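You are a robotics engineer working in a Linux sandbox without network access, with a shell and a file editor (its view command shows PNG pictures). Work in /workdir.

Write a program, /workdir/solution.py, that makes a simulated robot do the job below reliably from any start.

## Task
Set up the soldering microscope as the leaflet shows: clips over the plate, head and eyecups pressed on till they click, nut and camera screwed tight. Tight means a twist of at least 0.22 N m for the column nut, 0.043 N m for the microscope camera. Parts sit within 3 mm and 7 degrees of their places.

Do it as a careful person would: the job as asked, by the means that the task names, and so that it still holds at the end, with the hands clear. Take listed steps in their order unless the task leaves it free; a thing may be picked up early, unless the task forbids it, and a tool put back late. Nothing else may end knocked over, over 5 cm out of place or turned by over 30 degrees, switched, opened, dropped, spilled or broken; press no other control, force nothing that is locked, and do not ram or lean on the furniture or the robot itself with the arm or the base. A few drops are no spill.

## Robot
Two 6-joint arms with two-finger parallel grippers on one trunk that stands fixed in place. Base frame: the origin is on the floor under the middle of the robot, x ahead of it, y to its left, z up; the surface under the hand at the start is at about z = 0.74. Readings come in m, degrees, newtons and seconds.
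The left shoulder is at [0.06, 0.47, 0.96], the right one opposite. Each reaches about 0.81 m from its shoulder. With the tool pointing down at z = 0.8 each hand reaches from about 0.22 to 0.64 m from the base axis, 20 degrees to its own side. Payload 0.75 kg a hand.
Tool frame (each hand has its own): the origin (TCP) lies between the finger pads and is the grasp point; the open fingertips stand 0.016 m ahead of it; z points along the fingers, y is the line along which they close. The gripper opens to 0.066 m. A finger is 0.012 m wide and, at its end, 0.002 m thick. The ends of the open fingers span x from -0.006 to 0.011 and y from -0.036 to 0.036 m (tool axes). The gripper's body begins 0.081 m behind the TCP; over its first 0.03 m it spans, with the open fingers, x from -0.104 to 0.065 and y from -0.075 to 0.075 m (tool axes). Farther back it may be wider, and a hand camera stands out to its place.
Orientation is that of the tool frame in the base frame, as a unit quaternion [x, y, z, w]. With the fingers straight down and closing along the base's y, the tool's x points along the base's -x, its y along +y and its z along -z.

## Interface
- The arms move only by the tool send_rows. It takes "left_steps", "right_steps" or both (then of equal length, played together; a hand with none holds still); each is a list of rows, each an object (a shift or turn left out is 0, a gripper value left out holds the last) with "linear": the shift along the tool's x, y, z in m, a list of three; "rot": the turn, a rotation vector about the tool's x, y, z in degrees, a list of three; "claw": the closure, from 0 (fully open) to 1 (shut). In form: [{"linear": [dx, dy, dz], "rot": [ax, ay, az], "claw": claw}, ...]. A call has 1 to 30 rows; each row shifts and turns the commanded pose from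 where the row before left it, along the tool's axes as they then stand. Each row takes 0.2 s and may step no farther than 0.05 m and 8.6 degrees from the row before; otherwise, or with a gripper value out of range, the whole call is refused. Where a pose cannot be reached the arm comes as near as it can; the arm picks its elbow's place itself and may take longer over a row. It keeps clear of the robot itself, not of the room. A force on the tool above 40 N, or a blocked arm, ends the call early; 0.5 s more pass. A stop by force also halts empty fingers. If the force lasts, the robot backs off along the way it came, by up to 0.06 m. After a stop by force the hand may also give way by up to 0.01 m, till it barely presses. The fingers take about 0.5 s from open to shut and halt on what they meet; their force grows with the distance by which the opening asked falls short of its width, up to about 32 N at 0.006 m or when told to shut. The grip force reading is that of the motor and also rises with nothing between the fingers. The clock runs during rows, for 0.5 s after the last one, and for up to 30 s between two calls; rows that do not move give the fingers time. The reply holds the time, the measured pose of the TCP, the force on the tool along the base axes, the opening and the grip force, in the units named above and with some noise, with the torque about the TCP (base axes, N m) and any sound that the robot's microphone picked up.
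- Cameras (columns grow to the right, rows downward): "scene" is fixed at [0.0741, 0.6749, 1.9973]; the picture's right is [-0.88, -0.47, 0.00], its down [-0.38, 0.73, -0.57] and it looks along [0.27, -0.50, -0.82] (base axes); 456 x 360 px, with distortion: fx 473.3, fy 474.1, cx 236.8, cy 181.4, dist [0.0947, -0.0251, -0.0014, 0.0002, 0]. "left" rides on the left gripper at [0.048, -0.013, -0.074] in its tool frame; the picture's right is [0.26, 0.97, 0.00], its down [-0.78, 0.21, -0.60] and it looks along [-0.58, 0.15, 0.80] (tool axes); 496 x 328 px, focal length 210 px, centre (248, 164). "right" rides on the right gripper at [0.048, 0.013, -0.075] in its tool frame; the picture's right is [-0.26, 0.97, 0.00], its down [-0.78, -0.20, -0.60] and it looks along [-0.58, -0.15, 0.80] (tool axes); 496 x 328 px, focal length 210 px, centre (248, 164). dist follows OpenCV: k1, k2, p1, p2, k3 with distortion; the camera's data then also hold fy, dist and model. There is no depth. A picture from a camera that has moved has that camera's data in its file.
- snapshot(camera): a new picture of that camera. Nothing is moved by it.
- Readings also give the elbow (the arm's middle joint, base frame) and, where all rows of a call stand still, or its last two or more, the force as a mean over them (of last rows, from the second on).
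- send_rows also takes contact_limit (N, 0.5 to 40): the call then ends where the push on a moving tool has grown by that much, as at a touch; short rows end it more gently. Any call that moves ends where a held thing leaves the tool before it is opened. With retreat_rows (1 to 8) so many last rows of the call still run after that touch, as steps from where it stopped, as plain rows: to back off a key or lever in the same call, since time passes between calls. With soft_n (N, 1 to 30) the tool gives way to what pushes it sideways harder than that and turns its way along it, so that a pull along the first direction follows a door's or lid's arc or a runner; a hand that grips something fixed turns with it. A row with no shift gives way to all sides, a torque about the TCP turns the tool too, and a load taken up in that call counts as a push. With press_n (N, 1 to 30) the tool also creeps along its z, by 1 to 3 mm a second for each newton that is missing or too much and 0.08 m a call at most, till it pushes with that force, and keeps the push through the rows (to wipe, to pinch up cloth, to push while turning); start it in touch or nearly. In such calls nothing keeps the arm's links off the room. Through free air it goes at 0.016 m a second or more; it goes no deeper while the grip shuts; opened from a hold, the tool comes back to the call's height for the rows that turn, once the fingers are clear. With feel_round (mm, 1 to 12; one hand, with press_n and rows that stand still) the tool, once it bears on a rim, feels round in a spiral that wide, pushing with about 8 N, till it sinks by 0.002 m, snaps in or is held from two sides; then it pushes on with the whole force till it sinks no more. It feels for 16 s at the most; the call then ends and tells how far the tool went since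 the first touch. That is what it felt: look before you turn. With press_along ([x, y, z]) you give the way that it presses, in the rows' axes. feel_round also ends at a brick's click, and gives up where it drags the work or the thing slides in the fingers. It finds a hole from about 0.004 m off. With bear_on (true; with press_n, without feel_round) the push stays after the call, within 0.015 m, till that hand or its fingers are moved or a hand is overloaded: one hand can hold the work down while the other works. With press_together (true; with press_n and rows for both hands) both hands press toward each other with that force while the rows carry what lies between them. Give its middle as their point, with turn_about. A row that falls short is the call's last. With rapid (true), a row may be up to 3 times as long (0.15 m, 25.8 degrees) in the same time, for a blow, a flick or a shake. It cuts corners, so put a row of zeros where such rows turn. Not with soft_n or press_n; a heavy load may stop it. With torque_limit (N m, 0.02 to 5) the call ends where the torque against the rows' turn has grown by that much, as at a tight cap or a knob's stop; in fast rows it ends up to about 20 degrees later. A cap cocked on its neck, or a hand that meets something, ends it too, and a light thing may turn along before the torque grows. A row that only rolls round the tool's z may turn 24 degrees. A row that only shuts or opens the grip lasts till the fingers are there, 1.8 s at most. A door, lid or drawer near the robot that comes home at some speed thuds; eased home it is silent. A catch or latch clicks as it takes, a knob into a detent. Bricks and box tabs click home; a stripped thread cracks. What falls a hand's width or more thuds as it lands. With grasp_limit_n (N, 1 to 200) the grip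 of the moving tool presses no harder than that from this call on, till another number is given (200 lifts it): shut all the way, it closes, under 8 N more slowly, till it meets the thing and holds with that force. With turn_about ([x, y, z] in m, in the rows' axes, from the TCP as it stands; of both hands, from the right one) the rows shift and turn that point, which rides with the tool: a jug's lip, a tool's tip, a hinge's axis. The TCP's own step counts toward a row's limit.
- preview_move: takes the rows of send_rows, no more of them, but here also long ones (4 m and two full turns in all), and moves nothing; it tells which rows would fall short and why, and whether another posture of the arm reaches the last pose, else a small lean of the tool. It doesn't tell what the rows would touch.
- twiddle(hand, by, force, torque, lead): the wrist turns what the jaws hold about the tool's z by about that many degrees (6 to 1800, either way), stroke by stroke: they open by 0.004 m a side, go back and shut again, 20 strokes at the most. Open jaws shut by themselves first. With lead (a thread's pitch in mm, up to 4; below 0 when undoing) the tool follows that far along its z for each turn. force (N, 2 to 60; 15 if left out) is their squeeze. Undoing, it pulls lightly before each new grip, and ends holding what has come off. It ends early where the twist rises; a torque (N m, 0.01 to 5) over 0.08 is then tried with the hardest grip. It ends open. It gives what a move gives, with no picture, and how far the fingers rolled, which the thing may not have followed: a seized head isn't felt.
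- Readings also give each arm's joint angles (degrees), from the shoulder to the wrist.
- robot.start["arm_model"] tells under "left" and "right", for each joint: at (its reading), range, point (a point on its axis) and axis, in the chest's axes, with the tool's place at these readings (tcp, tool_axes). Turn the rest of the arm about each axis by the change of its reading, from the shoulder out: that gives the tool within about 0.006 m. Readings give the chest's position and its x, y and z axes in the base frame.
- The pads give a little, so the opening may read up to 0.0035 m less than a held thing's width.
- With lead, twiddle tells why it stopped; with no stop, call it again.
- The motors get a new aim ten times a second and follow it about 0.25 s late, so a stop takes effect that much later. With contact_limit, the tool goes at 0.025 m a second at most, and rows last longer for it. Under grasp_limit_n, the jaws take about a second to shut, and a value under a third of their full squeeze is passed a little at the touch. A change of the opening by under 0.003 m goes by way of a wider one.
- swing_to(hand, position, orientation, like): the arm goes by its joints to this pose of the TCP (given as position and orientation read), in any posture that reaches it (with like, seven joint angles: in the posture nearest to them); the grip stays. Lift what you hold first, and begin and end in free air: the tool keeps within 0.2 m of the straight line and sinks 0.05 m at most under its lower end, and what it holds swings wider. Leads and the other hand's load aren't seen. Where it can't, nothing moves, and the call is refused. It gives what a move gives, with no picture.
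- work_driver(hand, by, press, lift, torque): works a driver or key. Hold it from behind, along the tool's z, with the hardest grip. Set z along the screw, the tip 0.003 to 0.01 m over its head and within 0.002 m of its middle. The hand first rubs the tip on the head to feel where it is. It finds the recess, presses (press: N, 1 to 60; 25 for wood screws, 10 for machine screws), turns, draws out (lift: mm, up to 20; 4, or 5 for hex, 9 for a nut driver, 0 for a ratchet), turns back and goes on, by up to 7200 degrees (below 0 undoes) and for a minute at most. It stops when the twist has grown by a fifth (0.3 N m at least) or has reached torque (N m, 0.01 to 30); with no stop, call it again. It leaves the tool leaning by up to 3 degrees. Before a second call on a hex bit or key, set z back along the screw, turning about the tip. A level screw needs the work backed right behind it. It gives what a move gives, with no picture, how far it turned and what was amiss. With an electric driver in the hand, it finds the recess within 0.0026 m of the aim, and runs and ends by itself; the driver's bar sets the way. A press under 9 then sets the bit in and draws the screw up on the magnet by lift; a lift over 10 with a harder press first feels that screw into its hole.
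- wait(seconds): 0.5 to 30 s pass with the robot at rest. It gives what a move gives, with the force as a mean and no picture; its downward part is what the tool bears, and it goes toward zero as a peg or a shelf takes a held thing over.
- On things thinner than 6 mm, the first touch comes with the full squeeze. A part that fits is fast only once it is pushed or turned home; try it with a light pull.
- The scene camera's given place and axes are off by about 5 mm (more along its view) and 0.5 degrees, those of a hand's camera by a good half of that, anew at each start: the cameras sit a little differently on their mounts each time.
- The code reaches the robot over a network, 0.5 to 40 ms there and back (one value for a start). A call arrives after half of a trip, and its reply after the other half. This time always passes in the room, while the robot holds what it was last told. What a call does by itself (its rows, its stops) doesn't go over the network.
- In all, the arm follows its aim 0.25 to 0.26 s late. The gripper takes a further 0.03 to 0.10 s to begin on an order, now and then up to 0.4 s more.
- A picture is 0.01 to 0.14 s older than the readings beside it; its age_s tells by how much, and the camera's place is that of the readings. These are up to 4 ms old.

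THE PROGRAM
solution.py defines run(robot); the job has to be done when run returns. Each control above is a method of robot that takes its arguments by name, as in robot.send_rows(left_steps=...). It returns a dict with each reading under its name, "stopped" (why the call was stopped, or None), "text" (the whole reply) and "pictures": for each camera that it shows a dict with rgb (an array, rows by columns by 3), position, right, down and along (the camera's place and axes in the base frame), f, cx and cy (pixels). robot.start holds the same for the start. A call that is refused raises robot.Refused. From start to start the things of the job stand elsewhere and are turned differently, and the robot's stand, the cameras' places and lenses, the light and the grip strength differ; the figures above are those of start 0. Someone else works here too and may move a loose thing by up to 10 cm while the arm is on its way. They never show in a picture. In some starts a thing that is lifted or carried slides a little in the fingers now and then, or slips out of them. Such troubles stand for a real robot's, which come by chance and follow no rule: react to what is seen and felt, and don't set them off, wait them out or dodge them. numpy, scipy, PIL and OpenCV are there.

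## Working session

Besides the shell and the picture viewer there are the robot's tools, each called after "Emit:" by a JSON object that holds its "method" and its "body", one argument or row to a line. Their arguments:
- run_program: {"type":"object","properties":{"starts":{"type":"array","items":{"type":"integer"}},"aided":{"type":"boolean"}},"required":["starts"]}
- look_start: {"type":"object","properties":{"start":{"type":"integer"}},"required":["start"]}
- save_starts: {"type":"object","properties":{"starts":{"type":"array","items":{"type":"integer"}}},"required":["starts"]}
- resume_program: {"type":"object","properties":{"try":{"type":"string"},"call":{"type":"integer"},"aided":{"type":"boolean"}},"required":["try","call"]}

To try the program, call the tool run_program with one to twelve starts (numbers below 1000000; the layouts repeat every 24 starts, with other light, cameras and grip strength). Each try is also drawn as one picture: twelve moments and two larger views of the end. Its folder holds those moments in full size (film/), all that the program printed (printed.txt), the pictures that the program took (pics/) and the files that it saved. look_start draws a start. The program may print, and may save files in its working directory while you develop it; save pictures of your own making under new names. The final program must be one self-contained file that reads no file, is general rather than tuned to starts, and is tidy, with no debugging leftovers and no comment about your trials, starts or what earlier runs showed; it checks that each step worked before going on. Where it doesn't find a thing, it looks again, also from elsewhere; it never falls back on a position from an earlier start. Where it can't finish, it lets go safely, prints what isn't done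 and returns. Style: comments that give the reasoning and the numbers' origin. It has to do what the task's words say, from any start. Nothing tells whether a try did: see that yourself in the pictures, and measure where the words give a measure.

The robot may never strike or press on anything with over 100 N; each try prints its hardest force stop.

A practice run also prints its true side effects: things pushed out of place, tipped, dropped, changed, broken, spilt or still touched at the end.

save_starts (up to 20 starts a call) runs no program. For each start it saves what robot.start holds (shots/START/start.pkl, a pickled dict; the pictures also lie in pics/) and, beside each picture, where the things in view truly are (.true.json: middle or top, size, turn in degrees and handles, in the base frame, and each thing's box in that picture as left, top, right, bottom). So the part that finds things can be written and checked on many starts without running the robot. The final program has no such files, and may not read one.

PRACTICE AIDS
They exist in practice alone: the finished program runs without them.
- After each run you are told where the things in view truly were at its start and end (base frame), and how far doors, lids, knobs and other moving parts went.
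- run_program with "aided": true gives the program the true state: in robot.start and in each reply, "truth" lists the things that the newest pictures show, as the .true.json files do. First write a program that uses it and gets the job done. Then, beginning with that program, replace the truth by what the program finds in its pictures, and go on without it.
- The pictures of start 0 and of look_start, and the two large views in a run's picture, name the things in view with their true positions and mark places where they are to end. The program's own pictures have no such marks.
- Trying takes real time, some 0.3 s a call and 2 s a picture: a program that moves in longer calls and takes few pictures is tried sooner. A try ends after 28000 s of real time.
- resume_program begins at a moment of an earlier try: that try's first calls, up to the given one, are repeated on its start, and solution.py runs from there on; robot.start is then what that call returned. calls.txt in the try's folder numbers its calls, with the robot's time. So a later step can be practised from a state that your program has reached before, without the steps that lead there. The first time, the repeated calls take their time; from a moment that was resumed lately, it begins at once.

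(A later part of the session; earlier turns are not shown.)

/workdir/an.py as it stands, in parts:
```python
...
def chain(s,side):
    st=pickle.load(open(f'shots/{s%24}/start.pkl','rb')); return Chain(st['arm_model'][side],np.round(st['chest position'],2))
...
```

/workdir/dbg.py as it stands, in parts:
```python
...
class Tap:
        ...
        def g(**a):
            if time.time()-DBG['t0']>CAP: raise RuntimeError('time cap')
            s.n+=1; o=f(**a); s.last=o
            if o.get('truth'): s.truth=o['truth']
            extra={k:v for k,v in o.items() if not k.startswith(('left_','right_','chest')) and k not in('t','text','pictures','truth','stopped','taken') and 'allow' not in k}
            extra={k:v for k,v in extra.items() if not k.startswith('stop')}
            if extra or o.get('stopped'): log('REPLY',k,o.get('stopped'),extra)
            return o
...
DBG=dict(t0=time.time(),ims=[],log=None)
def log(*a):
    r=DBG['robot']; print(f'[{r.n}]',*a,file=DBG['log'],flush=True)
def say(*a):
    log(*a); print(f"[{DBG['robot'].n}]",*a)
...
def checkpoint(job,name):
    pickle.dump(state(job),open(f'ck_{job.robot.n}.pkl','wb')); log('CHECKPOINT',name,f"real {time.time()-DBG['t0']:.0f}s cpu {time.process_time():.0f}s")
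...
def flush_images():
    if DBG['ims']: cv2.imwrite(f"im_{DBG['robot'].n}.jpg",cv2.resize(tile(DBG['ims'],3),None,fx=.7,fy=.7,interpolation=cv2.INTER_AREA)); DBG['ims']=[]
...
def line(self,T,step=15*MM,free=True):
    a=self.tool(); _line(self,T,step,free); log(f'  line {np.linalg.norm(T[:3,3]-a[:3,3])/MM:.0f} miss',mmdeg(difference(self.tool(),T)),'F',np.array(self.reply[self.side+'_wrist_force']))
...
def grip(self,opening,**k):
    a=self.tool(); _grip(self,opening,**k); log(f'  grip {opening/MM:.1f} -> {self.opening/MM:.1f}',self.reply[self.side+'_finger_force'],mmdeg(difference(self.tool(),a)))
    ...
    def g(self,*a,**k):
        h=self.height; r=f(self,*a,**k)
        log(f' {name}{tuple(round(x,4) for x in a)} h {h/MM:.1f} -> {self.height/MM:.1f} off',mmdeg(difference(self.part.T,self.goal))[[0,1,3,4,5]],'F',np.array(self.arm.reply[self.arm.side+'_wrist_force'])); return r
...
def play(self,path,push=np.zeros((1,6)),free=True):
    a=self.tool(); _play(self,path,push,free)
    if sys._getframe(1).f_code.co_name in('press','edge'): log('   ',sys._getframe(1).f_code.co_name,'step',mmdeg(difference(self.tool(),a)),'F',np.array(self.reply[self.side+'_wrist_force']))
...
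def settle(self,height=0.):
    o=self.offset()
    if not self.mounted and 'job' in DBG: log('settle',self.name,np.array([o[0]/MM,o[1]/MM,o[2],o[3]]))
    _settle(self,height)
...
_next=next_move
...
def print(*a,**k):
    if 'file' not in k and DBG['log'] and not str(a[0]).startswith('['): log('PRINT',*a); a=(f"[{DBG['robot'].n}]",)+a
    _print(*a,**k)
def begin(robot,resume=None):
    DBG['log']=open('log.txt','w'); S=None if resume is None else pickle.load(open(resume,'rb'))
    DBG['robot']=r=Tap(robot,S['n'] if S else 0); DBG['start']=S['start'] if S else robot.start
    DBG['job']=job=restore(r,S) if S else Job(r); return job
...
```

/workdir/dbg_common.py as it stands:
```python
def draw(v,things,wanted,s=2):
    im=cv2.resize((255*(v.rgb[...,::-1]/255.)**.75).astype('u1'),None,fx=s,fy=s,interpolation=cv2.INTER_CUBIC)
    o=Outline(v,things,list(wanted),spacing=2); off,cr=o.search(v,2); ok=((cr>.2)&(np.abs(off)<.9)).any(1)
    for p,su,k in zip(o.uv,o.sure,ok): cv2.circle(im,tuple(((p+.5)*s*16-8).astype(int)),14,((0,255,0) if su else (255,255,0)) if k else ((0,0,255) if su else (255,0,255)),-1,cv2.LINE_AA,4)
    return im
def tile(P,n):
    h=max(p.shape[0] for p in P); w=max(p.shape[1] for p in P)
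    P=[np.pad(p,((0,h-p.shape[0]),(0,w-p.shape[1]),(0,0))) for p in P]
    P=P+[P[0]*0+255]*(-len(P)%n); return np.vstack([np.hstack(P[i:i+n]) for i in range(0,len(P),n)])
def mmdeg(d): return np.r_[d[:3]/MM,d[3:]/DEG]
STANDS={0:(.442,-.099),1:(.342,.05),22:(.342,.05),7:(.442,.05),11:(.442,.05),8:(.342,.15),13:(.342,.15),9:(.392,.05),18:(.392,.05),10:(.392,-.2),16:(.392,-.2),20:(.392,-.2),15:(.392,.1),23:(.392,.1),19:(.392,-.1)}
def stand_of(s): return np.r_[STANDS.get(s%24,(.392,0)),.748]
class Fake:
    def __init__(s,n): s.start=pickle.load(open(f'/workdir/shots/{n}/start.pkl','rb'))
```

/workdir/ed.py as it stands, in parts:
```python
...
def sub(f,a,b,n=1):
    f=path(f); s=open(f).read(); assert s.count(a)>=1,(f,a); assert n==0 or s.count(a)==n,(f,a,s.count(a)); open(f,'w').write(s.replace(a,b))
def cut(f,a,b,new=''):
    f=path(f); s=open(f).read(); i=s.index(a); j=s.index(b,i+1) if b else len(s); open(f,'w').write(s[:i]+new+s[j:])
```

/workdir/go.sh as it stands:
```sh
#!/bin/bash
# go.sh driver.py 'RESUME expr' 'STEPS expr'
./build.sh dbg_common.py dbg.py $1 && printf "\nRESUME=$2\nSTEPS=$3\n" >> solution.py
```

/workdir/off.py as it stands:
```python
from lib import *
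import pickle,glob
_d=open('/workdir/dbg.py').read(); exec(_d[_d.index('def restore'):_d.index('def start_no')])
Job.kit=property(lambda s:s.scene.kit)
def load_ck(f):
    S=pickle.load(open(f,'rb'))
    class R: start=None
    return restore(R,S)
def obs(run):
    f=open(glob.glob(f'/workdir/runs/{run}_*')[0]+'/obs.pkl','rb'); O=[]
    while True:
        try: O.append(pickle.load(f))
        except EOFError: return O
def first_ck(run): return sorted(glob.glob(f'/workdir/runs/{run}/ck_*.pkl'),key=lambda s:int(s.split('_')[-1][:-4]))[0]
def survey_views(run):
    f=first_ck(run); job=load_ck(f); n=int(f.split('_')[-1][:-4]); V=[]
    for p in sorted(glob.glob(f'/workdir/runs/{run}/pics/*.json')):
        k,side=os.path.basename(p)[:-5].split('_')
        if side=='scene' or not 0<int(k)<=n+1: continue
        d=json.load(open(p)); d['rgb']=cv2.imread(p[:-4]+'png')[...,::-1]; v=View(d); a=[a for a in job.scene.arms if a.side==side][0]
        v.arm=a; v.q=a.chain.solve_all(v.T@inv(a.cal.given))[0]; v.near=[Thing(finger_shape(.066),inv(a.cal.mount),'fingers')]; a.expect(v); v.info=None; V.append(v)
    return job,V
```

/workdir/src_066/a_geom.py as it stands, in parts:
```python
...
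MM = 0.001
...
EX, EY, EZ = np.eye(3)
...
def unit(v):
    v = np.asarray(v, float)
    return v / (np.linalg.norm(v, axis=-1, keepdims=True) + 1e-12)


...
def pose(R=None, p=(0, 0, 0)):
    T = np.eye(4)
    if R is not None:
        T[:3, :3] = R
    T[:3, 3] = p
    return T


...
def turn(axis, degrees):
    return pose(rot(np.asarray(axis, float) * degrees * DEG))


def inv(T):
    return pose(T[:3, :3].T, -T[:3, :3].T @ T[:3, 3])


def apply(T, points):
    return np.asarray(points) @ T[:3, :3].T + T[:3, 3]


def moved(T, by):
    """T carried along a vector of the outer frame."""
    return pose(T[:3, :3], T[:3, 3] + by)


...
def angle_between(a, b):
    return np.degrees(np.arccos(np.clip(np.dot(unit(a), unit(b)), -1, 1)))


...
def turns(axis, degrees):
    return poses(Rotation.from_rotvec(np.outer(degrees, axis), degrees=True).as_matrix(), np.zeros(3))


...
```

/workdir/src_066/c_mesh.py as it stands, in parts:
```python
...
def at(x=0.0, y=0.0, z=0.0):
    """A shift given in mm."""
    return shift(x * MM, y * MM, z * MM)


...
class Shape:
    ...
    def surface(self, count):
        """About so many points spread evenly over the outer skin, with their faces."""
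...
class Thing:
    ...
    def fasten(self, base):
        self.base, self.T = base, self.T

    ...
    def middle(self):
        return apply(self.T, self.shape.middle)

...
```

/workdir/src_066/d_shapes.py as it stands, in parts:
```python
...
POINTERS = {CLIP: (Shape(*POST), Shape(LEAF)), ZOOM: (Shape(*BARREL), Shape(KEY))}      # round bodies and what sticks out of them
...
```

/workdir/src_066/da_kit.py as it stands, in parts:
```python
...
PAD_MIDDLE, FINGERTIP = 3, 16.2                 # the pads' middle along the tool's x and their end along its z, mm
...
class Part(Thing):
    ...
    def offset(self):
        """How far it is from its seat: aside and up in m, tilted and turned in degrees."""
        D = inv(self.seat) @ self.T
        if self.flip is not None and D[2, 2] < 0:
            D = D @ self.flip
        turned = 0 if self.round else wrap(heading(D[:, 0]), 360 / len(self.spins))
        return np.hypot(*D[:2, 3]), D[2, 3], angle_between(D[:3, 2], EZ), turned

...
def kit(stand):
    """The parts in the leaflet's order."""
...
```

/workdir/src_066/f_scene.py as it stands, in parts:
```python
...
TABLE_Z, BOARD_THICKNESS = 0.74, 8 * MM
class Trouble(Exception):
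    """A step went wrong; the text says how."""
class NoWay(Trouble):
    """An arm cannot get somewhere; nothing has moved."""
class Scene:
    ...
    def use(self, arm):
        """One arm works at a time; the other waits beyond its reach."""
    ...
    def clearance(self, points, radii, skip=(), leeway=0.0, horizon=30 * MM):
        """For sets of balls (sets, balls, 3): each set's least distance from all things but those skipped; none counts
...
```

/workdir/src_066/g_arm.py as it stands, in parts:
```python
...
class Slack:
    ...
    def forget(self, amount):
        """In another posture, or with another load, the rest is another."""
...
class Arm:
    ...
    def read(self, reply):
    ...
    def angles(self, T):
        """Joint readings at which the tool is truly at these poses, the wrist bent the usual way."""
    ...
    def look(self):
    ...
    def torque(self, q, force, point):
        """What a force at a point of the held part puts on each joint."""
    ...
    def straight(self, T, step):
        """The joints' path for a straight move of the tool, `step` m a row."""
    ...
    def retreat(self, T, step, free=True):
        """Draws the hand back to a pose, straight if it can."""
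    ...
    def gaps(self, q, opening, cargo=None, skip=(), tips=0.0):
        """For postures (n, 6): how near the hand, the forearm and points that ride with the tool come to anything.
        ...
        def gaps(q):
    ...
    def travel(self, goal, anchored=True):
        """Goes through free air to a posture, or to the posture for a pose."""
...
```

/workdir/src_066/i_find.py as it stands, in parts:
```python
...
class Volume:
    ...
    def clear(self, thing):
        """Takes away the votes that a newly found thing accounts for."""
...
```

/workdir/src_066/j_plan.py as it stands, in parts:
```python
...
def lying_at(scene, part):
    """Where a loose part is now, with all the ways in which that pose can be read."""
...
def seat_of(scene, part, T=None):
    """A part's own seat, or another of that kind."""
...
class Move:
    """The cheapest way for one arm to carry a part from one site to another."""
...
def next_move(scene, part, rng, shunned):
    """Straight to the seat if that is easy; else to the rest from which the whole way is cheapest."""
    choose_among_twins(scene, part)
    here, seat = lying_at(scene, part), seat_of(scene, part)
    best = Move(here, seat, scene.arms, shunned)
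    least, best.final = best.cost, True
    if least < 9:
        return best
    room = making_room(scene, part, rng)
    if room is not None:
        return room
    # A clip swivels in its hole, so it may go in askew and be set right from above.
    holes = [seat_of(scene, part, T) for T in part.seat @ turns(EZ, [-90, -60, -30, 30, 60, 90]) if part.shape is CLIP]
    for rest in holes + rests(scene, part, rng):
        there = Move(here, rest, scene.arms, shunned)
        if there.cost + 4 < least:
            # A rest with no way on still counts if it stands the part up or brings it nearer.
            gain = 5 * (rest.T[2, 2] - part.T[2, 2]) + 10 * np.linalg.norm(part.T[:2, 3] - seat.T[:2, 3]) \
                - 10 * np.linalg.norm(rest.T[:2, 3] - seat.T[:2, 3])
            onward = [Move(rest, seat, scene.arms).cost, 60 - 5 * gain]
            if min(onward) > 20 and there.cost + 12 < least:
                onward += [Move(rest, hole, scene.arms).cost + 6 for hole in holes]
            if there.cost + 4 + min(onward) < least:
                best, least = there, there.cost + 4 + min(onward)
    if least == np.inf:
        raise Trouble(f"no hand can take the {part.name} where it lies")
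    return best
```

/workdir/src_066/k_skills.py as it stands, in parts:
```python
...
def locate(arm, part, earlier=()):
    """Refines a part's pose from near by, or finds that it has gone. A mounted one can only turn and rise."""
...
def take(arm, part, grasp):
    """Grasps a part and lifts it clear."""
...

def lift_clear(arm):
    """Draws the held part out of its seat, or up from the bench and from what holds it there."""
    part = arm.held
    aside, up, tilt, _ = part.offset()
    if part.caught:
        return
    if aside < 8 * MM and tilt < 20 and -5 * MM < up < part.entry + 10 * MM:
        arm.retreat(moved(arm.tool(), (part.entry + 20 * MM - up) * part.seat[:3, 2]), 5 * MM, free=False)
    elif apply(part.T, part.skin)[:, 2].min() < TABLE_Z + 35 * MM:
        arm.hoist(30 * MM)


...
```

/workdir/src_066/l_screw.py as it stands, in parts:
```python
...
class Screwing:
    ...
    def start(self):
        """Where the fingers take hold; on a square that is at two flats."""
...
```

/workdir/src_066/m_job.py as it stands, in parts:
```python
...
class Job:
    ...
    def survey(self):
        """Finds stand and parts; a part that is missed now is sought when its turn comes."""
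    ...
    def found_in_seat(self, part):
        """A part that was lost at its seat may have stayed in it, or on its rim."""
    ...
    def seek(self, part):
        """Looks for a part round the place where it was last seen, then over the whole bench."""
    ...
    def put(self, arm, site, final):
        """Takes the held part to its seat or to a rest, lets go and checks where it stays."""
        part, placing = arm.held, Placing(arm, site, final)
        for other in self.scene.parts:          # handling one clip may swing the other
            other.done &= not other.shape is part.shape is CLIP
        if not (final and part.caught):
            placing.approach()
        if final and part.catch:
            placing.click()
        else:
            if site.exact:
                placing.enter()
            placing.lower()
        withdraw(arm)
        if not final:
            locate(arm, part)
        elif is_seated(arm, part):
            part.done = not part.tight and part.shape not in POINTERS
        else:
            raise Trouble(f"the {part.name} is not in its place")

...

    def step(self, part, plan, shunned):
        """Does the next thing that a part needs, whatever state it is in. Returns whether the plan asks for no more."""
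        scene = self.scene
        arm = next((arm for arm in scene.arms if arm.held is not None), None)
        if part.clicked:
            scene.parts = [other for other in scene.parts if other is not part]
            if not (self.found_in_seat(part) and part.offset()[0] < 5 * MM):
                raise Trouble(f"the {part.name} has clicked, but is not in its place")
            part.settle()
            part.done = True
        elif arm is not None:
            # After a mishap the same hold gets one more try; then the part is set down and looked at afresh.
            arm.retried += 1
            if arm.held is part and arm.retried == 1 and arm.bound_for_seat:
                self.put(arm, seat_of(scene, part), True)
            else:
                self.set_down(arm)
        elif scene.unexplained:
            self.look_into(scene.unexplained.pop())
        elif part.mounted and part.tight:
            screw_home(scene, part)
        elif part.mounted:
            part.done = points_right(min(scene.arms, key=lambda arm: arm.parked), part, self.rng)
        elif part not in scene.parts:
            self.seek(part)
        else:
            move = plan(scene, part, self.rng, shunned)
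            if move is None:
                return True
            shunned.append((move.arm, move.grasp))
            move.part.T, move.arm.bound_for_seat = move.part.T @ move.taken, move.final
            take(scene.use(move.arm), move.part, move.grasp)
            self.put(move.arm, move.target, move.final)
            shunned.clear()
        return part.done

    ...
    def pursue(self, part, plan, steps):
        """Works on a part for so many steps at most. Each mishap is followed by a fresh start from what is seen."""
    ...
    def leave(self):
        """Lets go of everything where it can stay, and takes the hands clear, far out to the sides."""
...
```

```bash
cd /workdir && grep -n "def clearance" -A22 src/f_scene.py | cut -c1-150; grep -n "def use" -A10 src/*.py | cut -d- -f3- | cut -c1-150; grep -n "STIFFNESS =" src/*.py; grep -n "next_move\|def begin" dbg.py | cut -c1-220; cat > e.py <<'E'
from ed import *
sub('m_job','''            part.done = not part.tight and part.shape not in POINTERS
''','''            part.done = not (part.tight or part.shape in POINTERS or part.catch and abs(part.offset()[3]) > 2.5)
''')
sub('m_job','''    def step(self, part, plan, shunned):''','''    def carry_out(self, move, shunned):
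        shunned.append((move.arm, move.grasp))
        move.part.T, move.arm.bound_for_seat = move.part.T @ move.taken, move.final
        take(self.scene.use(move.arm), move.part, move.grasp)
        self.put(move.arm, move.target, move.final)

    def check_catch(self, part, shunned):
        """Looks from several sides at a part that was pressed on. The head turns stiffly on its catch, so if it is askew,
        it is grasped anew and straightened. Each go makes the test milder, up to 5 of the 7 degrees allowed."""
        scene = self.scene
        scene.parts = [other for other in scene.parts if other is not part]
        if not (self.found_in_seat(part) and part.offset()[0] < 5 * MM):
            raise Trouble(f"the {part.name} was pressed on, but is not in its place")
        part.settle()
        part.done = abs(part.offset()[3]) < min(2.5 + len(shunned) / 2, 5)
        if not part.done:
            move = Move(lying_at(scene, part), seat_of(scene, part), scene.arms, shunned)
            if move.cost == np.inf:
                raise NoWay(f"no hand can straighten the {part.name}")
            move.final = True
            part.fasten(None)
            self.carry_out(move, shunned)

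    def step(self, part, plan, shunned):''')
cut('m_job','''        if part.clicked:
            scene.parts =''','''        elif arm is not None:
            # After''','''        if part.clicked or part.catch and part.mounted:
            self.check_catch(part, shunned)
''')
cut('m_job','''            move = plan(scene, part, self.rng, shunned)
''','''            shunned.clear()''','''            move = plan(scene, part, self.rng, shunned)
            if move is None:
                return True
            if move.cost < np.inf:
                self.carry_out(move, shunned)
            else:
                drag(scene, part)
''')
sub('j_p','''    if least == np.inf:
        raise Trouble(f"no hand can take the {part.name} where it lies")
''','')
sub('k_sk','''def lift_clear(arm):''','''def plan_drag(scene, part):
    """The arm, the tool's pose in the part's axes and the free shift that best bring a part toward a shoulder."""
    skin, best, most = apply(part.T, part.shape.surface(2000)[0]), None, -np.inf
    shifts = turns(EZ, range(0, 360, 15))[:, :3, 0] * 35 * MM
    shifts = shifts[np.min([scene.clearance(skin[::20] + 3 * MM * EZ + u * shifts[:, None], 0, [part]) for u in (0.4, 0.8, 1.2)], 0) > 0]
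    top = skin[skin[:, 2] > skin[:, 2].max() - MM]
    for arm in scene.arms if len(shifts) else ():
        inward = unit((arm.chain.shoulder - part.middle) * [1, 1, 0])
        by, spot = shifts[(shifts @ inward).argmax()], top[top @ inward > (top @ inward).max() - 8 * MM].mean(0)
        tools = np.concatenate([pose(None, spot) @ turns(EZ, range(0, 360, 5)) @ turn(EY, 180 - lean) @ at(-PAD_MIDDLE, 0, -FINGERTIP)
                                for lean in (10, 30, 40, 45, 48)])
        q = arm.angles(np.array([pose(None, offset) @ tools for offset in (0 * EZ, 20 * MM * EZ, by, by + 20 * MM * EZ)]))
        room = arm.room(q).min(0)
        for k in np.flatnonzero(room > 1.5):
            gap = arm.gaps(q[:, k], 0, skip=[part], tips=2 * MM).min()
            merit = min(room[k], 12) + min(gap / MM, 10) + by @ inward / (3 * MM)
            if gap > 3 * MM and merit > most:
                best, most = (arm, inv(part.T) @ tools[k], by), merit
    return best


def drag(scene, part):
    """Shut fingertips on a low part's near edge reach about 2 cm farther than a grasp does. They press lightly and draw it in."""
    plan = plan_drag(scene, part) if np.ptp(apply(part.T, part.skin)[:, 2]) < 32 * MM else None         # a higher one would topple
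    if plan is None:
        raise Trouble(f"no hand can take the {part.name} where it lies")
    arm, on_part, by = plan
    scene.use(arm).travel(moved(part.T @ on_part, 20 * MM * EZ))
    locate(arm, part)
    tool = part.T @ on_part
    arm.grip(0)
    arm.line(moved(tool, 2 * MM * EZ), 3 * MM, free=False)
    path = arm.straight(moved(tool, by), 3 * MM)
    arm.play(path, arm.torque(path, -3 * EZ, np.zeros(3)), free=False)
    part.T = moved(part.T, by)
    arm.retreat(moved(arm.tool(), 25 * MM * EZ), 6 * MM, free=False)
    forget(scene, part)


def lift_clear(arm):''')
E
python e.py && sed -n '/def step/,/return part.done/p' src/m_job.py
```

```text
50:    def clearance(self, points, radii, skip=(), leeway=0.0, horizon=30 * MM):
51-        """For sets of balls (sets, balls, 3): each set's least distance from all things but those skipped; none counts
52-        as more than `horizon`. A ball is granted its `leeway`, and three times as much over the ground, but none at the board's edge."""
53-        flat = points.reshape(-1, 3)
54-        radii, leeway = (np.broadcast_to(values, points.shape[:2]).ravel() for values in (radii, leeway))
55-        gap, lowest, raised = np.full(len(flat), horizon), flat[:, 2] - radii - horizon, flat + np.outer(3 * leeway, EZ)
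56-        if self.table not in skip:              # other furniture adjoins the table at the same height
57-            gap = np.minimum(gap, raised[:, 2] - radii - TABLE_Z)
58-        for thing in self.things[1:] + self.beside:
59-            if thing in skip:
60-                continue
61-            low, high = thing.bounds()
62-            near = np.flatnonzero(lowest < high[2])
63-            reach = radii[near] + horizon
64-            for axis in (1, 0):
65-                within = (flat[near, axis] > low[axis] - reach) & (flat[near, axis] < high[axis] + reach)
66-                near, reach = near[within], reach[within]
67-            if len(near):
68-                balls, granted = (raised[near], 0) if thing is self.board else (flat[near], leeway[near])
69-                distance = thing.shape.distance(apply(inv(thing.T), balls)) - radii[near] + granted
70-                # The robot itself keeps its hands some 8 mm from its trunk.
71-                gap[near] = np.minimum(gap[near], distance - 8 * MM * (thing is self.trunk))
72-        return gap.reshape(points.shape[:2]).min(1, initial=horizon)
src/f_scene.py:38:    def use(self, arm):
        """One arm works at a time; the other waits beyond its reach."""
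        for other in self.arms:
            if other is not arm:
                other.park()
        return arm

    def ground(self, points):
        """The height of the table, the board or the stand's foot under each point."""
        x, y, _ = np.abs(apply(inv(self.board.T), points)).T
        return TABLE_Z + np.select([(x < 0.11) & (y < 0.08), (x < 0.145) & (y < 0.38)], [28 * MM, BOARD_THICKNESS], 0)
src/g_arm.py:64:STIFFNESS = np.array([43, 265, 227, 10, 37, 10.0])      # N m per radian of each joint's servo
107:_next=next_move
108:def next_move(scene,part,rng,shunned):
133:def begin(robot,resume=None):
    def step(self, part, plan, shunned):
        """Does the next thing that a part needs, whatever state it is in. Returns whether the plan asks for no more."""
        scene = self.scene
        arm = next((arm for arm in scene.arms if arm.held is not None), None)
        if part.clicked or part.catch and part.mounted:
            self.check_catch(part, shunned)
        elif arm is not None:
            # After a mishap the same hold gets one more try; then the part is set down and looked at afresh.
            arm.retried += 1
            if arm.held is part and arm.retried == 1 and arm.bound_for_seat:
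                self.put(arm, seat_of(scene, part), True)
            else:
                self.set_down(arm)
        elif scene.unexplained:
            self.look_into(scene.unexplained.pop())
        elif part.mounted and part.tight:
            screw_home(scene, part)
        elif part.mounted:
            part.done = points_right(min(scene.arms, key=lambda arm: arm.parked), part, self.rng)
        elif part not in scene.parts:
            self.seek(part)
        else:
            move = plan(scene, part, self.rng, shunned)
            if move is None:
                return True
            if move.cost < np.inf:
                self.carry_out(move, shunned)
            else:
                drag(scene, part)
            shunned.clear()
        return part.done
```

```bash
cd /workdir && sed -n 100,150p dbg.py | cut -c1-260; grep -n "def report" -A8 dbg*.py | cut -c1-260; grep -n "truth" dbg.py | cut -c1-200
```

```text
    T=part.T; _repoint(part,votes,lead); log(f' POINT {part.name} best {wrap(2*votes.argmax(),360):.0f} {votes.max():.2f} at0 {votes[0]:.2f} turned by {heading((inv(T)@part.T)[:,0]):.0f} now {part.offset()[3]:.1f}',[x['yaw'] for x in DBG['robot'].truth or [] i
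_settle=Part.settle
def settle(self,height=0.):
    o=self.offset()
    if not self.mounted and 'job' in DBG: log('settle',self.name,np.array([o[0]/MM,o[1]/MM,o[2],o[3]]))
    _settle(self,height)
Part.settle=settle
_next=next_move
def next_move(scene,part,rng,shunned):
    t=time.time(); m=_next(scene,part,rng,shunned); log('PLAN',m.part.name,m.arm.side,f'cost {m.cost:.1f} lean {m.grasp.lean} rank {m.grasp.rank} final {m.final} {time.time()-t:.0f}s'); return m
_fetching=fetching
def fetching(scene,part,rng,shunned):
    t=time.time(); m=_fetching(scene,part,rng,shunned)
    if m: log('PLAN fetch',m.part.name,m.arm.side,f'cost {m.cost:.1f} lean {m.grasp.lean} rank {m.grasp.rank} {time.time()-t:.0f}s')
    return m
_drive=Screwing.drive
def drive(self,d,push):
    r=_drive(self,d,push); DBG.setdefault('dr',[]).append(f"{d}:{100*r:.0f}({self.arm.opening/MM:.1f})"); return r
Screwing.drive=drive
def _wrapS(name):
    f=getattr(Screwing,name)
    def g(self):
        a=self.angle; DBG['dr']=[]
        try: f(self)
        finally:
            T=[x['yaw'] for x in DBG['robot'].truth or [] if x['name'] in(self.part.name,self.part.parent.name)]
            log(f'STROKE {self.arm.side} lean {self.grasp.lean} {a:.0f}->{self.angle:.0f} h {self.part.offset()[1]/MM:.1f} proofs {self.proofs}',*DBG['dr'],T)
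    setattr(Screwing,name,g)
_wrapS('wrench'); _wrapS('clutch')
_print=print
def print(*a,**k):
    if 'file' not in k and DBG['log'] and not str(a[0]).startswith('['): log('PRINT',*a); a=(f"[{DBG['robot'].n}]",)+a
    _print(*a,**k)
def begin(robot,resume=None):
    DBG['log']=open('log.txt','w'); S=None if resume is None else pickle.load(open(resume,'rb'))
    DBG['robot']=r=Tap(robot,S['n'] if S else 0); DBG['start']=S['start'] if S else robot.start
    DBG['job']=job=restore(r,S) if S else Job(r); return job
def report(job):
    for p in job.kit:
        if p.mounted: log('  ',p.name,'off seat',mmdeg(difference(p.T,p.seat))[:3],f'tilt {angle_between(p.T[:3,2],p.seat[:3,2]):.1f}')
_go_back=Screwing.go_back
def go_back(self):
    if sys._getframe(1).f_code.co_name=='square': log('SQUARE beyond',round(sys._getframe(1).f_locals['beyond'],1),'start',round(self.start),self.first,self.last,[x['yaw'] for x in DBG['robot'].truth or [] if x['name'] in(self.part.name,self.part.parent.name)]
    _go_back(self)
Screwing.go_back=go_back
dbg.py:137:def report(job):
dbg.py-138-    for p in job.kit:
dbg.py-139-        if p.mounted: log('  ',p.name,'off seat',mmdeg(difference(p.T,p.seat))[:3],f'tilt {angle_between(p.T[:3,2],p.seat[:3,2]):.1f}')
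dbg.py-140-_go_back=Screwing.go_back
dbg.py-141-def go_back(self):
dbg.py-142-    if sys._getframe(1).f_code.co_name=='square': log('SQUARE beyond',round(sys._getframe(1).f_locals['beyond'],1),'start',round(self.start),self.first,self.last,[x['yaw'] for x in DBG['robot'].truth or [] if x['name'] in(self.part.name,self.part.pa
dbg.py-143-    _go_back(self)
dbg.py-144-Screwing.go_back=go_back
7:    def __init__(s,robot,n=0): s.r=robot; s.n=n; s.start=robot.start; s.Refused=robot.Refused; s.truth={}
13:            if o.get('truth'): s.truth=o['truth']
14:            extra={k:v for k,v in o.items() if not k.startswith(('left_','right_','chest')) and k not in('t','text','pictures','truth','stopped','taken') and 'allow' not in k}
50:def vs_truth(p):
51:    job=DBG['job']; T=[x for x in (job.robot.truth or []) if x['name']==p.name]
54:    return f"truth-me {(e['centre']-c)/MM} tilt {e['tilt']}/{angle_between(p.T[:3,2],EZ):.0f}"
62:    for t in loose: s+=f' | {t.name} {f[t][0]:.2f}/{f[t][1]} d{mmdeg(difference(t.T,b[t]))} {vs_truth(t)}'
63:    if h is not None: P=pose(None,arm.grasp.pinch); s+=f' | held {f[arm.held][0]:.2f}/{f[arm.held][1]} d{mmdeg(difference(arm.hold@P,h@P))} {vs_truth(arm.held)}'
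66:        held=None if arm.held is None else K.index(arm.held),hold=arm.hold,loose=[K.index(t) for t in loose if t in K],truth=DBG['robot'].truth),open('obs.pkl','ab'))
100:    T=part.T; _repoint(part,votes,lead); log(f' POINT {part.name} best {wrap(2*votes.argmax(),360):.0f} {votes.max():.2f} at0 {votes[0]:.2f} turned by {heading((inv(T)@part.T)[:,0]):.0f} now {part
125:            T=[x['yaw'] for x in DBG['robot'].truth or [] if x['name'] in(self.part.name,self.part.parent.name)]
142:    if sys._getframe(1).f_code.co_name=='square': log('SQUARE beyond',round(sys._getframe(1).f_locals['beyond'],1),'start',round(self.start),self.first,self.last,[x['yaw'] for x in DBG['robot'].tr
```

```bash
cd /workdir && python - <<'E'
s=open('dbg.py').read()
s=s.replace("t=time.time(); m=_next(scene,part,rng,shunned); log('PLAN'","t=time.time(); m=_next(scene,part,rng,shunned)\n    if m.cost==np.inf: say('NO GRASP',part.name); return m\n    log('PLAN'")
open('dbg.py','w').write(s)
E
cat > x5.py <<'E'
def tr(name,near=None):
    T=[x for x in DBG['robot'].truth or [] if x['name']==name]
    if near is not None: T=sorted(T,key=lambda x:np.linalg.norm(x['centre']-near))
    return (np.round(np.array(T[0]['centre'])*1000),T[0]['yaw'],T[0]['tilt']) if T else None
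_drag=drag
def drag(scene,part):
    global locate
    l=locate; box=[]
    def loc(*a):
        r=l(*a); box.append((a[0],tr(part.name,part.middle))); return r
    locate=loc
    try: _drag(scene,part)
    finally: locate=l
    arm=box[0][0]; arm.look(); say('DRAG',part.name,f'lean {angle_between(arm.tool()[:3,2],-EZ):.0f}',box[0][1],'->',tr(part.name,part.middle))
_cc=Job.check_catch
def cc(self,part,shunned):
    try: _cc(self,part,shunned)
    finally: say('CATCH',part.done,f'{part.offset()[3]:.1f}',[(a.side,int(g.lean),g.side) for a,g in shunned[-1:]],[(tr(n) or [0,0])[1] for n in('focus arm','zoom body','microscope head')])
Job.check_catch=cc
def run(robot):
    job=begin(robot,RESUME)
    try:
        job.survey(); checkpoint(job,'survey'); K=job.kit; sc=job.scene
        for p in (K[7],K[8],K[9]): job.pursue(p,fetching,6)
        for k in (3,4): job.pursue(K[k],next_move,30)
        far=np.linalg.norm(K[5].middle[:2]-[.583,.074])<.03
        for k in (6,12)+(() if far else (5,)):
            try: drag(sc,K[k]); job.seek(K[k])
            except Trouble as e: say('drag trouble',e)
        for k in (5,7,8): job.pursue(K[k],next_move,30)
        h=K[9]; right=h.on_parent; sign=1 if int(robot.start['left_joint angles'][0]*10)%2 else -1
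        h.on_parent=right@turn(EZ,13*sign); job.pursue(h,next_move,30)
        h.on_parent=right; h.done=False; say('FORCED',sign,[(tr(n) or [0,0])[:2] for n in('focus arm','microscope head')]); checkpoint(job,'askew')
        job.pursue(h,next_move,8); say('AFTER',[(tr(n) or [0,0])[:2] for n in('focus arm','microscope head')])
        job.leave()
    except Exception: say(traceback.format_exc()[-400:])
    flush_images(); say('END',[job.kit[k].done for k in (3,4,5,7,8,9)])
E
./go.sh x5.py None 'range(16)' && python -c "import solution" && cat > t94.py <<'E'
from stuck import *
job=load_ck('runs/064_start102/ck_334.pkl'); sc=job.scene; K=job.kit; p=K[5]
for a in sc.arms: a.q=a.parking; a.local=np.eye(4)
for x,y in ((.5875,.06),(.611,-.012),(.625,-.012),(.64,-.012),(.65,-.012),(.66,-.012)):
    p.T=pose(turn(EZ,116)[:3,:3],[x,y,TABLE_Z]); t=time.time(); r=plan_drag(sc,p)
    print(x,y,r and (r[0].side,(p.T@r[1])[:3,2],r[2]*1000),time.time()-t)
E
head -5 lib.py; timeout 100 python t94.py
```

```text
3213 solution.py
import glob,pickle,sys,json,os
for f in sorted(glob.glob('/workdir/src/*.py')): exec(compile(open(f).read(),f,'exec'))
np.set_printoptions(precision=2,suppress=True,linewidth=200)
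exec(open('/workdir/dbg_common.py').read())
0.5875 0.06 ('left', array([ 0.3, -0.4, -0.9]), array([-17.5,  30.3,   0. ])) 0.14839577674865723
0.611 -0.012 ('right', array([ 0.4,  0.6, -0.7]), array([-24.7, -24.7,   0. ])) 0.12231278419494629
0.625 -0.012 ('right', array([ 0.5,  0.5, -0.7]), array([-24.7, -24.7,   0. ])) 0.08614277839660645
0.64 -0.012 ('right', array([ 0.5,  0.5, -0.7]), array([-24.7, -24.7,   0. ])) 0.035347700119018555
0.65 -0.012 ('left', array([ 0.6, -0.4, -0.7]), array([-24.7,  24.7,   0. ])) 0.009927034378051758
0.66 -0.012 None 0.006394863128662109
```

Emit:
{"method": "run_program", "body": {
  "starts": [150,151,155,144,145,103],
  "aided": true
}}

```text
start 150: the program ran to its end; ended at 334 s after 178 calls; force stops 0; side effects: none; picture: runs/068_start150/film.png
truly, at the start (base frame, m): stage plate middle [0.273, 0.169, 0.753], turned -74.0 degrees; stage clip middle [0.414, 0.305, 0.753], turned -43.0 degrees; stage clip middle [0.272, 0.347, 0.753], turned -74.0 degrees; long spacer middle [0.382, 0.121, 0.785], turned -175.0 degrees; focus arm middle [0.444, 0.236, 0.773], turned -90.0 degrees; red collar middle [0.583, 0.074, 0.746], turned 117.0 degrees; ring light middle [0.398, 0.394, 0.76], turned 82.0 degrees; zoom body middle [0.631, -0.132, 0.766], turned -89.0 degrees; eyepiece middle [0.336, -0.361, 0.773], turned -171.0 degrees; eyepiece middle [0.274, -0.347, 0.773], turned -10.0 degrees; camera adapter middle [0.316, -0.157, 0.776], turned 133.0 degrees; column nut middle [0.526, 0.355, 0.756], turned -83.0 degrees; microscope head middle [0.452, -0.324, 0.784], turned 119.0 degrees; eyecup middle [0.678, -0.176, 0.748], turned 97.0 degrees; eyecup middle [0.259, -0.134, 0.756], turned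 -122.0 degrees; microscope camera middle [0.341, -0.303, 0.769], turned 28.0 degrees
truly, at the end (base frame, m): stage plate middle [0.273, 0.169, 0.753], turned -74.0 degrees; stage clip middle [0.414, 0.305, 0.753], turned -43.0 degrees; stage clip middle [0.272, 0.347, 0.753], turned -74.0 degrees; long spacer middle [0.457, 0.001, 0.819], turned -180.0 degrees; focus arm middle [0.399, 0.001, 0.881], turned -90.0 degrees; red collar middle [0.583, 0.074, 0.746], turned 117.0 degrees; ring light middle [0.398, 0.394, 0.76], turned 82.0 degrees; zoom body middle [0.631, -0.132, 0.766], turned -89.0 degrees; eyepiece middle [0.336, -0.361, 0.773], turned -171.0 degrees; camera adapter middle [0.316, -0.157, 0.776], turned 133.0 degrees; column nut middle [0.527, 0.355, 0.756], turned -85.0 degrees; microscope head middle [0.452, -0.324, 0.784], turned 119.0 degrees; eyecup middle [0.259, -0.134, 0.756], turned -122.0 degrees; microscope camera middle [0.341, -0.303, 0.769], turned 28.0 degrees; microscope board middle [0.392, 0.001, 0.751], turned -90.0 degrees; microscope stand middle [0.392, 0.001, 0.84], turned -90.0 degrees
[149] DRAG column nut lean 10 (array([526., 355., 756.]), -83.0, 0) -> (array([527., 355., 756.]), -85.0, 0)
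[178] th, -3 * EZ, np.zeros(3)), free=False)
                   ~~~~~~~~~~^^^^^^^^^^^^^^^^^^^^^^^^^^^^
  File "solution.py", line 1148, in torque
    point = (self.chain.forward(q) @ self.hold @ np.r_[point, 1])[..., :3]
             ~~~~~~~~~~~~~~~~~~~~~~^~~~~~~~~~~
ValueError: matmul: Input operand 1 does not have enough dimensions (has 0, gufunc core with signature (n?,k),(k,m?)->(n?,m?) requires 1)

[178] END [True, True, False, False, False, False]

start 151: the program ran to its end; ended at 373 s after 216 calls; force stops 0; side effects: none; picture: runs/068_start151/film.png
truly, at the start (base frame, m): stage plate middle [0.352, 0.211, 0.753], turned -90.0 degrees; stage clip middle [0.493, 0.195, 0.753], turned -65.0 degrees; stage clip middle [0.497, 0.434, 0.747], turned -132.0 degrees; long spacer middle [0.555, 0.163, 0.785], turned -171.0 degrees; focus arm middle [0.494, 0.286, 0.773], turned -90.0 degrees; red collar middle [0.417, 0.204, 0.754], turned -71.0 degrees; ring light middle [0.371, 0.413, 0.762], turned -83.0 degrees; zoom body middle [0.475, -0.113, 0.793], turned -58.0 degrees; eyepiece middle [0.306, -0.09, 0.773], turned 86.0 degrees; eyepiece middle [0.363, -0.17, 0.773], turned 54.0 degrees; camera adapter middle [0.301, -0.245, 0.776], turned -157.0 degrees; column nut middle [0.483, 0.384, 0.756], turned -90.0 degrees; microscope head middle [0.604, -0.249, 0.78], turned 67.0 degrees; eyecup middle [0.634, -0.122, 0.748], turned 150.0 degrees; eyecup middle [0.442, -0.219, 0.756], turned -36.0 degrees; microscope camera middle [0.449, -0.299, 0.769], turned -1.0 degrees
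truly, at the end (base frame, m): stage plate middle [0.352, 0.211, 0.753], turned -90.0 degrees; stage clip middle [0.493, 0.195, 0.753], turned -65.0 degrees; stage clip middle [0.497, 0.434, 0.747], turned -132.0 degrees; long spacer middle [0.507, 0.051, 0.819], turned -90.0 degrees; focus arm middle [0.449, 0.051, 0.881], turned -90.0 degrees; red collar middle [0.417, 0.204, 0.754], turned -71.0 degrees; ring light middle [0.371, 0.413, 0.762], turned -83.0 degrees; zoom body middle [0.476, -0.113, 0.793], turned -58.0 degrees; eyepiece middle [0.306, -0.09, 0.773], turned 86.0 degrees; eyepiece middle [0.363, -0.17, 0.773], turned 54.0 degrees; camera adapter middle [0.301, -0.245, 0.776], turned -157.0 degrees; column nut middle [0.483, 0.384, 0.756], turned -90.0 degrees; microscope head middle [0.604, -0.249, 0.78], turned 67.0 degrees; eyecup middle [0.634, -0.122, 0.748], turned 150.0 degrees; eyecup middle [0.442, -0.219, 0.756], turned -36.0 degrees; microscope camera middle [0.449, -0.299, 0.769], turned -1.0 degrees
[106] Trying again: the left arm was stopped: stopped in row 12 (left hand): the held thing left the tool; the commanded pose is now the measured one.
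[192] DRAG column nut lean 10 (array([483., 384., 756.]), -90.0, 0) -> (array([483., 384., 756.]), -90.0, 0)
[216] th, -3 * EZ, np.zeros(3)), free=False)
                   ~~~~~~~~~~^^^^^^^^^^^^^^^^^^^^^^^^^^^^
  File "solution.py", line 1148, in torque
    point = (self.chain.forward(q) @ self.hold @ np.r_[point, 1])[..., :3]
             ~~~~~~~~~~~~~~~~~~~~~~^~~~~~~~~~~
ValueError: matmul: Input operand 1 does not have enough dimensions (has 0, gufunc core with signature (n?,k),(k,m?)->(n?,m?) requires 1)

[216] END [True, True, False, False, False, False]

start 155: the program ran to its end; ended at 326 s after 177 calls; force stops 0; side effects: mi cup0 is still touched; picture: runs/068_start155/film.png
truly, at the start (base frame, m): stage plate middle [0.547, 0.198, 0.753], turned 116.0 degrees; stage clip middle [0.293, 0.035, 0.747], turned -47.0 degrees; stage clip middle [0.361, 0.211, 0.753], turned -13.0 degrees; long spacer middle [0.537, 0.417, 0.785], turned 59.0 degrees; focus arm middle [0.494, 0.286, 0.773], turned -90.0 degrees; red collar middle [0.31, 0.282, 0.754], turned 119.0 degrees; ring light middle [0.452, 0.376, 0.762], turned -90.0 degrees; zoom body middle [0.667, -0.051, 0.785], turned 15.0 degrees; eyepiece middle [0.401, -0.221, 0.773], turned -100.0 degrees; eyepiece middle [0.58, -0.319, 0.773], turned -79.0 degrees; camera adapter middle [0.424, -0.085, 0.776], turned -116.0 degrees; column nut middle [0.389, 0.478, 0.748], turned 165.0 degrees; microscope head middle [0.616, -0.173, 0.776], turned -141.0 degrees; eyecup middle [0.476, -0.087, 0.756], turned 5.0 degrees; eyecup middle [0.62, 0.066, 0.748], turned 162.0 degrees; microscope camera middle [0.348, -0.328, 0.769], turned 34.0 degrees
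truly, at the end (base frame, m): stage plate middle [0.547, 0.198, 0.753], turned 116.0 degrees; stage clip middle [0.293, 0.035, 0.747], turned -47.0 degrees; long spacer middle [0.507, 0.051, 0.819], turned -90.0 degrees; focus arm middle [0.449, 0.051, 0.881], turned -90.0 degrees; red collar middle [0.31, 0.282, 0.754], turned 119.0 degrees; ring light middle [0.452, 0.376, 0.762], turned -90.0 degrees; zoom body middle [0.667, -0.051, 0.785], turned 15.0 degrees; eyepiece middle [0.58, -0.319, 0.773], turned -79.0 degrees; camera adapter middle [0.424, -0.085, 0.776], turned -115.0 degrees; column nut middle [0.476, 0.463, 0.748], turned 162.0 degrees; microscope head middle [0.616, -0.173, 0.776], turned -141.0 degrees; eyecup middle [0.476, -0.087, 0.756], turned 5.0 degrees; eyecup middle [0.62, 0.066, 0.748], turned 162.0 degrees; microscope stand middle [0.442, 0.051, 0.84], turned -90.0 degrees; microscope board middle [0.442, 0.051, 0.751], turned -90.0 degrees
[153] DRAG column nut lean 10 (array([389., 478., 748.]), 165.0, 0) -> (array([383., 478., 748.]), 164.0, 0)
[177] th, -3 * EZ, np.zeros(3)), free=False)
                   ~~~~~~~~~~^^^^^^^^^^^^^^^^^^^^^^^^^^^^
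  File "solution.py", line 1148, in torque
    point = (self.chain.forward(q) @ self.hold @ np.r_[point, 1])[..., :3]
             ~~~~~~~~~~~~~~~~~~~~~~^~~~~~~~~~~
ValueError: matmul: Input operand 1 does not have enough dimensions (has 0, gufunc core with signature (n?,k),(k,m?)->(n?,m?) requires 1)

[177] END [True, True, False, False, False, False]

start 144: the program ran to its end; ended at 753 s after 482 calls; force stops 0; side effects: none; picture: runs/068_start144/film.png
truly, at the start (base frame, m): stage plate middle [0.343, 0.288, 0.751], turned -151.0 degrees; stage clip middle [0.363, 0.128, 0.753], turned -27.0 degrees; stage clip middle [0.338, 0.194, 0.753], turned 12.0 degrees; long spacer middle [0.519, 0.232, 0.785], turned 133.0 degrees; focus arm middle [0.494, 0.136, 0.773], turned -90.0 degrees; red collar middle [0.325, 0.052, 0.754], turned -173.0 degrees; ring light middle [0.438, 0.267, 0.762], turned -145.0 degrees; zoom body middle [0.636, -0.149, 0.785], turned -61.0 degrees; eyepiece middle [0.414, -0.236, 0.773], turned -5.0 degrees; eyepiece middle [0.417, -0.599, 0.755], turned -38.0 degrees; camera adapter middle [0.394, -0.298, 0.776], turned -173.0 degrees; column nut middle [0.471, 0.387, 0.748], turned 69.0 degrees; microscope head middle [0.54, -0.407, 0.784], turned -126.0 degrees; eyecup middle [0.659, -0.234, 0.748], turned 129.0 degrees; eyecup middle [0.649, -0.354, 0.748], turned -164.0 degrees; microscope camera middle [0.437, -0.412, 0.769], turned 76.0 degrees
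truly, at the end (base frame, m): stage plate middle [0.343, 0.289, 0.751], turned -151.0 degrees; stage clip middle [0.363, 0.128, 0.753], turned -27.0 degrees; stage clip middle [0.338, 0.194, 0.753], turned 12.0 degrees; long spacer middle [0.507, -0.099, 0.819], turned 90.0 degrees; focus arm middle [0.449, -0.099, 0.881], turned -90.0 degrees; red collar middle [0.507, -0.099, 0.913], turned 90.0 degrees; ring light middle [0.403, -0.1, 0.864], turned 88.0 degrees; zoom body middle [0.409, -0.1, 0.89], turned -87.0 degrees; eyepiece middle [0.414, -0.236, 0.773], turned -5.0 degrees; eyepiece middle [0.417, -0.599, 0.755], turned -38.0 degrees; camera adapter middle [0.394, -0.298, 0.776], turned -173.0 degrees; column nut middle [0.469, 0.387, 0.748], turned 69.0 degrees; microscope head middle [0.393, -0.1, 0.963], turned -90.0 degrees; eyecup middle [0.659, -0.234, 0.748], turned 129.0 degrees; eyecup middle [0.65, -0.354, 0.748], turned -164.0 degrees; microscope camera middle [0.437, -0.412, 0.769], turned 76.0 degrees
[222] DRAG column nut lean 10 (array([471., 387., 748.]), 69.0, 0) -> (array([469., 387., 748.]), 69.0, 0)
[250] DRAG eyecup lean 28 (array([ 649., -354.,  748.]), -164.0, 0) -> (array([ 650., -354.,  748.]), -164.0, 0)
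[277] DRAG red collar lean 10 (array([325.,  52., 754.]), -173.0, 0) -> (array([325.,  52., 754.]), -171.0, 0)
[402] Trying again: the microscope head lies otherwise than it seemed to.
[440] FORCED -1 [(array([449., -99., 881.]), -90.0), (array([394., -99., 963.]), -103.0)]
[478] CATCH True -1.6 [('right', 0, 45)] [-90.0, -87.0, -90.0]
[478] AFTER [(array([449., -99., 881.]), -90.0), (array([ 393., -100.,  963.]), -90.0)]
[482] END [True, True, True, True, True, True]

start 145: the program ran to its end; ended at 325 s after 164 calls; force stops 0; side effects: mi cup1 is still touched; picture: runs/068_start145/film.png
truly, at the start (base frame, m): stage plate middle [0.232, 0.245, 0.753], turned -33.0 degrees; stage clip middle [0.424, 0.498, 0.745], turned -155.0 degrees; stage clip middle [0.242, 0.367, 0.753], turned 44.0 degrees; long spacer middle [0.477, 0.178, 0.785], turned -9.0 degrees; focus arm middle [0.394, 0.286, 0.773], turned -90.0 degrees; red collar middle [0.311, 0.21, 0.754], turned 102.0 degrees; ring light middle [0.252, 0.43, 0.762], turned 162.0 degrees; zoom body middle [0.533, 0.01, 0.785], turned -167.0 degrees; eyepiece middle [0.372, -0.28, 0.773], turned -45.0 degrees; eyepiece middle [0.336, -0.097, 0.773], turned -67.0 degrees; camera adapter middle [0.209, -0.163, 0.776], turned 75.0 degrees; column nut middle [0.329, 0.468, 0.748], turned 105.0 degrees; microscope head middle [0.465, -0.25, 0.784], turned 145.0 degrees; eyecup middle [0.306, -0.336, 0.754], turned 136.0 degrees; eyecup middle [0.229, -0.275, 0.756], turned 87.0 degrees; microscope camera middle [0.616, -0.073, 0.761], turned -125.0 degrees
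truly, at the end (base frame, m): stage plate middle [0.232, 0.245, 0.753], turned -33.0 degrees; stage clip middle [0.424, 0.498, 0.745], turned -155.0 degrees; stage clip middle [0.242, 0.367, 0.753], turned 44.0 degrees; long spacer middle [0.407, 0.051, 0.819], turned 90.0 degrees; focus arm middle [0.349, 0.051, 0.882], turned -90.0 degrees; red collar middle [0.311, 0.21, 0.754], turned 102.0 degrees; ring light middle [0.252, 0.43, 0.762], turned 162.0 degrees; zoom body middle [0.533, 0.01, 0.785], turned -167.0 degrees; eyepiece middle [0.336, -0.097, 0.773], turned -67.0 degrees; camera adapter middle [0.209, -0.163, 0.776], turned 75.0 degrees; column nut middle [0.353, 0.565, 0.748], turned 96.0 degrees; microscope head middle [0.465, -0.25, 0.784], turned 145.0 degrees; eyecup middle [0.306, -0.336, 0.754], turned 136.0 degrees; eyecup middle [0.229, -0.275, 0.756], turned 87.0 degrees; microscope camera middle [0.616, -0.073, 0.761], turned -125.0 degrees; microscope board middle [0.342, 0.051, 0.751], turned -90.0 degrees
[157] drag trouble the column nut is not where it was
[164] th, -3 * EZ, np.zeros(3)), free=False)
                   ~~~~~~~~~~^^^^^^^^^^^^^^^^^^^^^^^^^^^^
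  File "solution.py", line 1148, in torque
    point = (self.chain.forward(q) @ self.hold @ np.r_[point, 1])[..., :3]
             ~~~~~~~~~~~~~~~~~~~~~~^~~~~~~~~~~
ValueError: matmul: Input operand 1 does not have enough dimensions (has 0, gufunc core with signature (n?,k),(k,m?)->(n?,m?) requires 1)

[164] END [True, True, False, False, False, False]

start 103: the program ran to its end; ended at 346 s after 183 calls; force stops 0; side effects: mi cup1 is still touched; picture: runs/068_start103/film.png
truly, at the start (base frame, m): stage plate middle [0.352, 0.211, 0.753], turned -90.0 degrees; stage clip middle [0.493, 0.195, 0.753], turned -65.0 degrees; stage clip middle [0.497, 0.434, 0.747], turned -132.0 degrees; long spacer middle [0.555, 0.163, 0.785], turned -171.0 degrees; focus arm middle [0.494, 0.286, 0.773], turned -90.0 degrees; red collar middle [0.417, 0.204, 0.754], turned -71.0 degrees; ring light middle [0.371, 0.413, 0.762], turned -83.0 degrees; zoom body middle [0.475, -0.113, 0.793], turned -58.0 degrees; eyepiece middle [0.306, -0.09, 0.773], turned 86.0 degrees; eyepiece middle [0.363, -0.17, 0.773], turned 54.0 degrees; camera adapter middle [0.301, -0.245, 0.776], turned -157.0 degrees; column nut middle [0.483, 0.384, 0.756], turned -90.0 degrees; microscope head middle [0.604, -0.249, 0.78], turned 67.0 degrees; eyecup middle [0.634, -0.122, 0.748], turned 150.0 degrees; eyecup middle [0.442, -0.219, 0.756], turned -36.0 degrees; microscope camera middle [0.449, -0.299, 0.769], turned -1.0 degrees
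truly, at the end (base frame, m): stage plate middle [0.352, 0.211, 0.753], turned -90.0 degrees; stage clip middle [0.497, 0.434, 0.747], turned -132.0 degrees; focus arm middle [0.449, 0.051, 0.881], turned -90.0 degrees; ring light middle [0.371, 0.413, 0.762], turned -83.0 degrees; zoom body middle [0.475, -0.113, 0.793], turned -58.0 degrees; eyepiece middle [0.306, -0.09, 0.773], turned 86.0 degrees; eyepiece middle [0.363, -0.17, 0.773], turned 54.0 degrees; camera adapter middle [0.301, -0.245, 0.776], turned -157.0 degrees; column nut middle [0.483, 0.384, 0.756], turned -90.0 degrees; microscope head middle [0.604, -0.249, 0.78], turned 67.0 degrees; eyecup middle [0.442, -0.219, 0.756], turned -36.0 degrees; microscope camera middle [0.449, -0.299, 0.769], turned -1.0 degrees; microscope stand middle [0.442, 0.051, 0.84], turned -90.0 degrees; microscope board middle [0.442, 0.051, 0.751], turned -90.0 degrees
[159] DRAG column nut lean 9 (array([483., 384., 756.]), -90.0, 0) -> (array([483., 384., 756.]), -90.0, 0)
[183] th, -3 * EZ, np.zeros(3)), free=False)
                   ~~~~~~~~~~^^^^^^^^^^^^^^^^^^^^^^^^^^^^
  File "solution.py", line 1148, in torque
    point = (self.chain.forward(q) @ self.hold @ np.r_[point, 1])[..., :3]
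             ~~~~~~~~~~~~~~~~~~~~~~^~~~~~~~~~~
ValueError: matmul: Input operand 1 does not have enough dimensions (has 0, gufunc core with signature (n?,k),(k,m?)->(n?,m?) requires 1)

[183] END [True, True, False, False, False, False]
```

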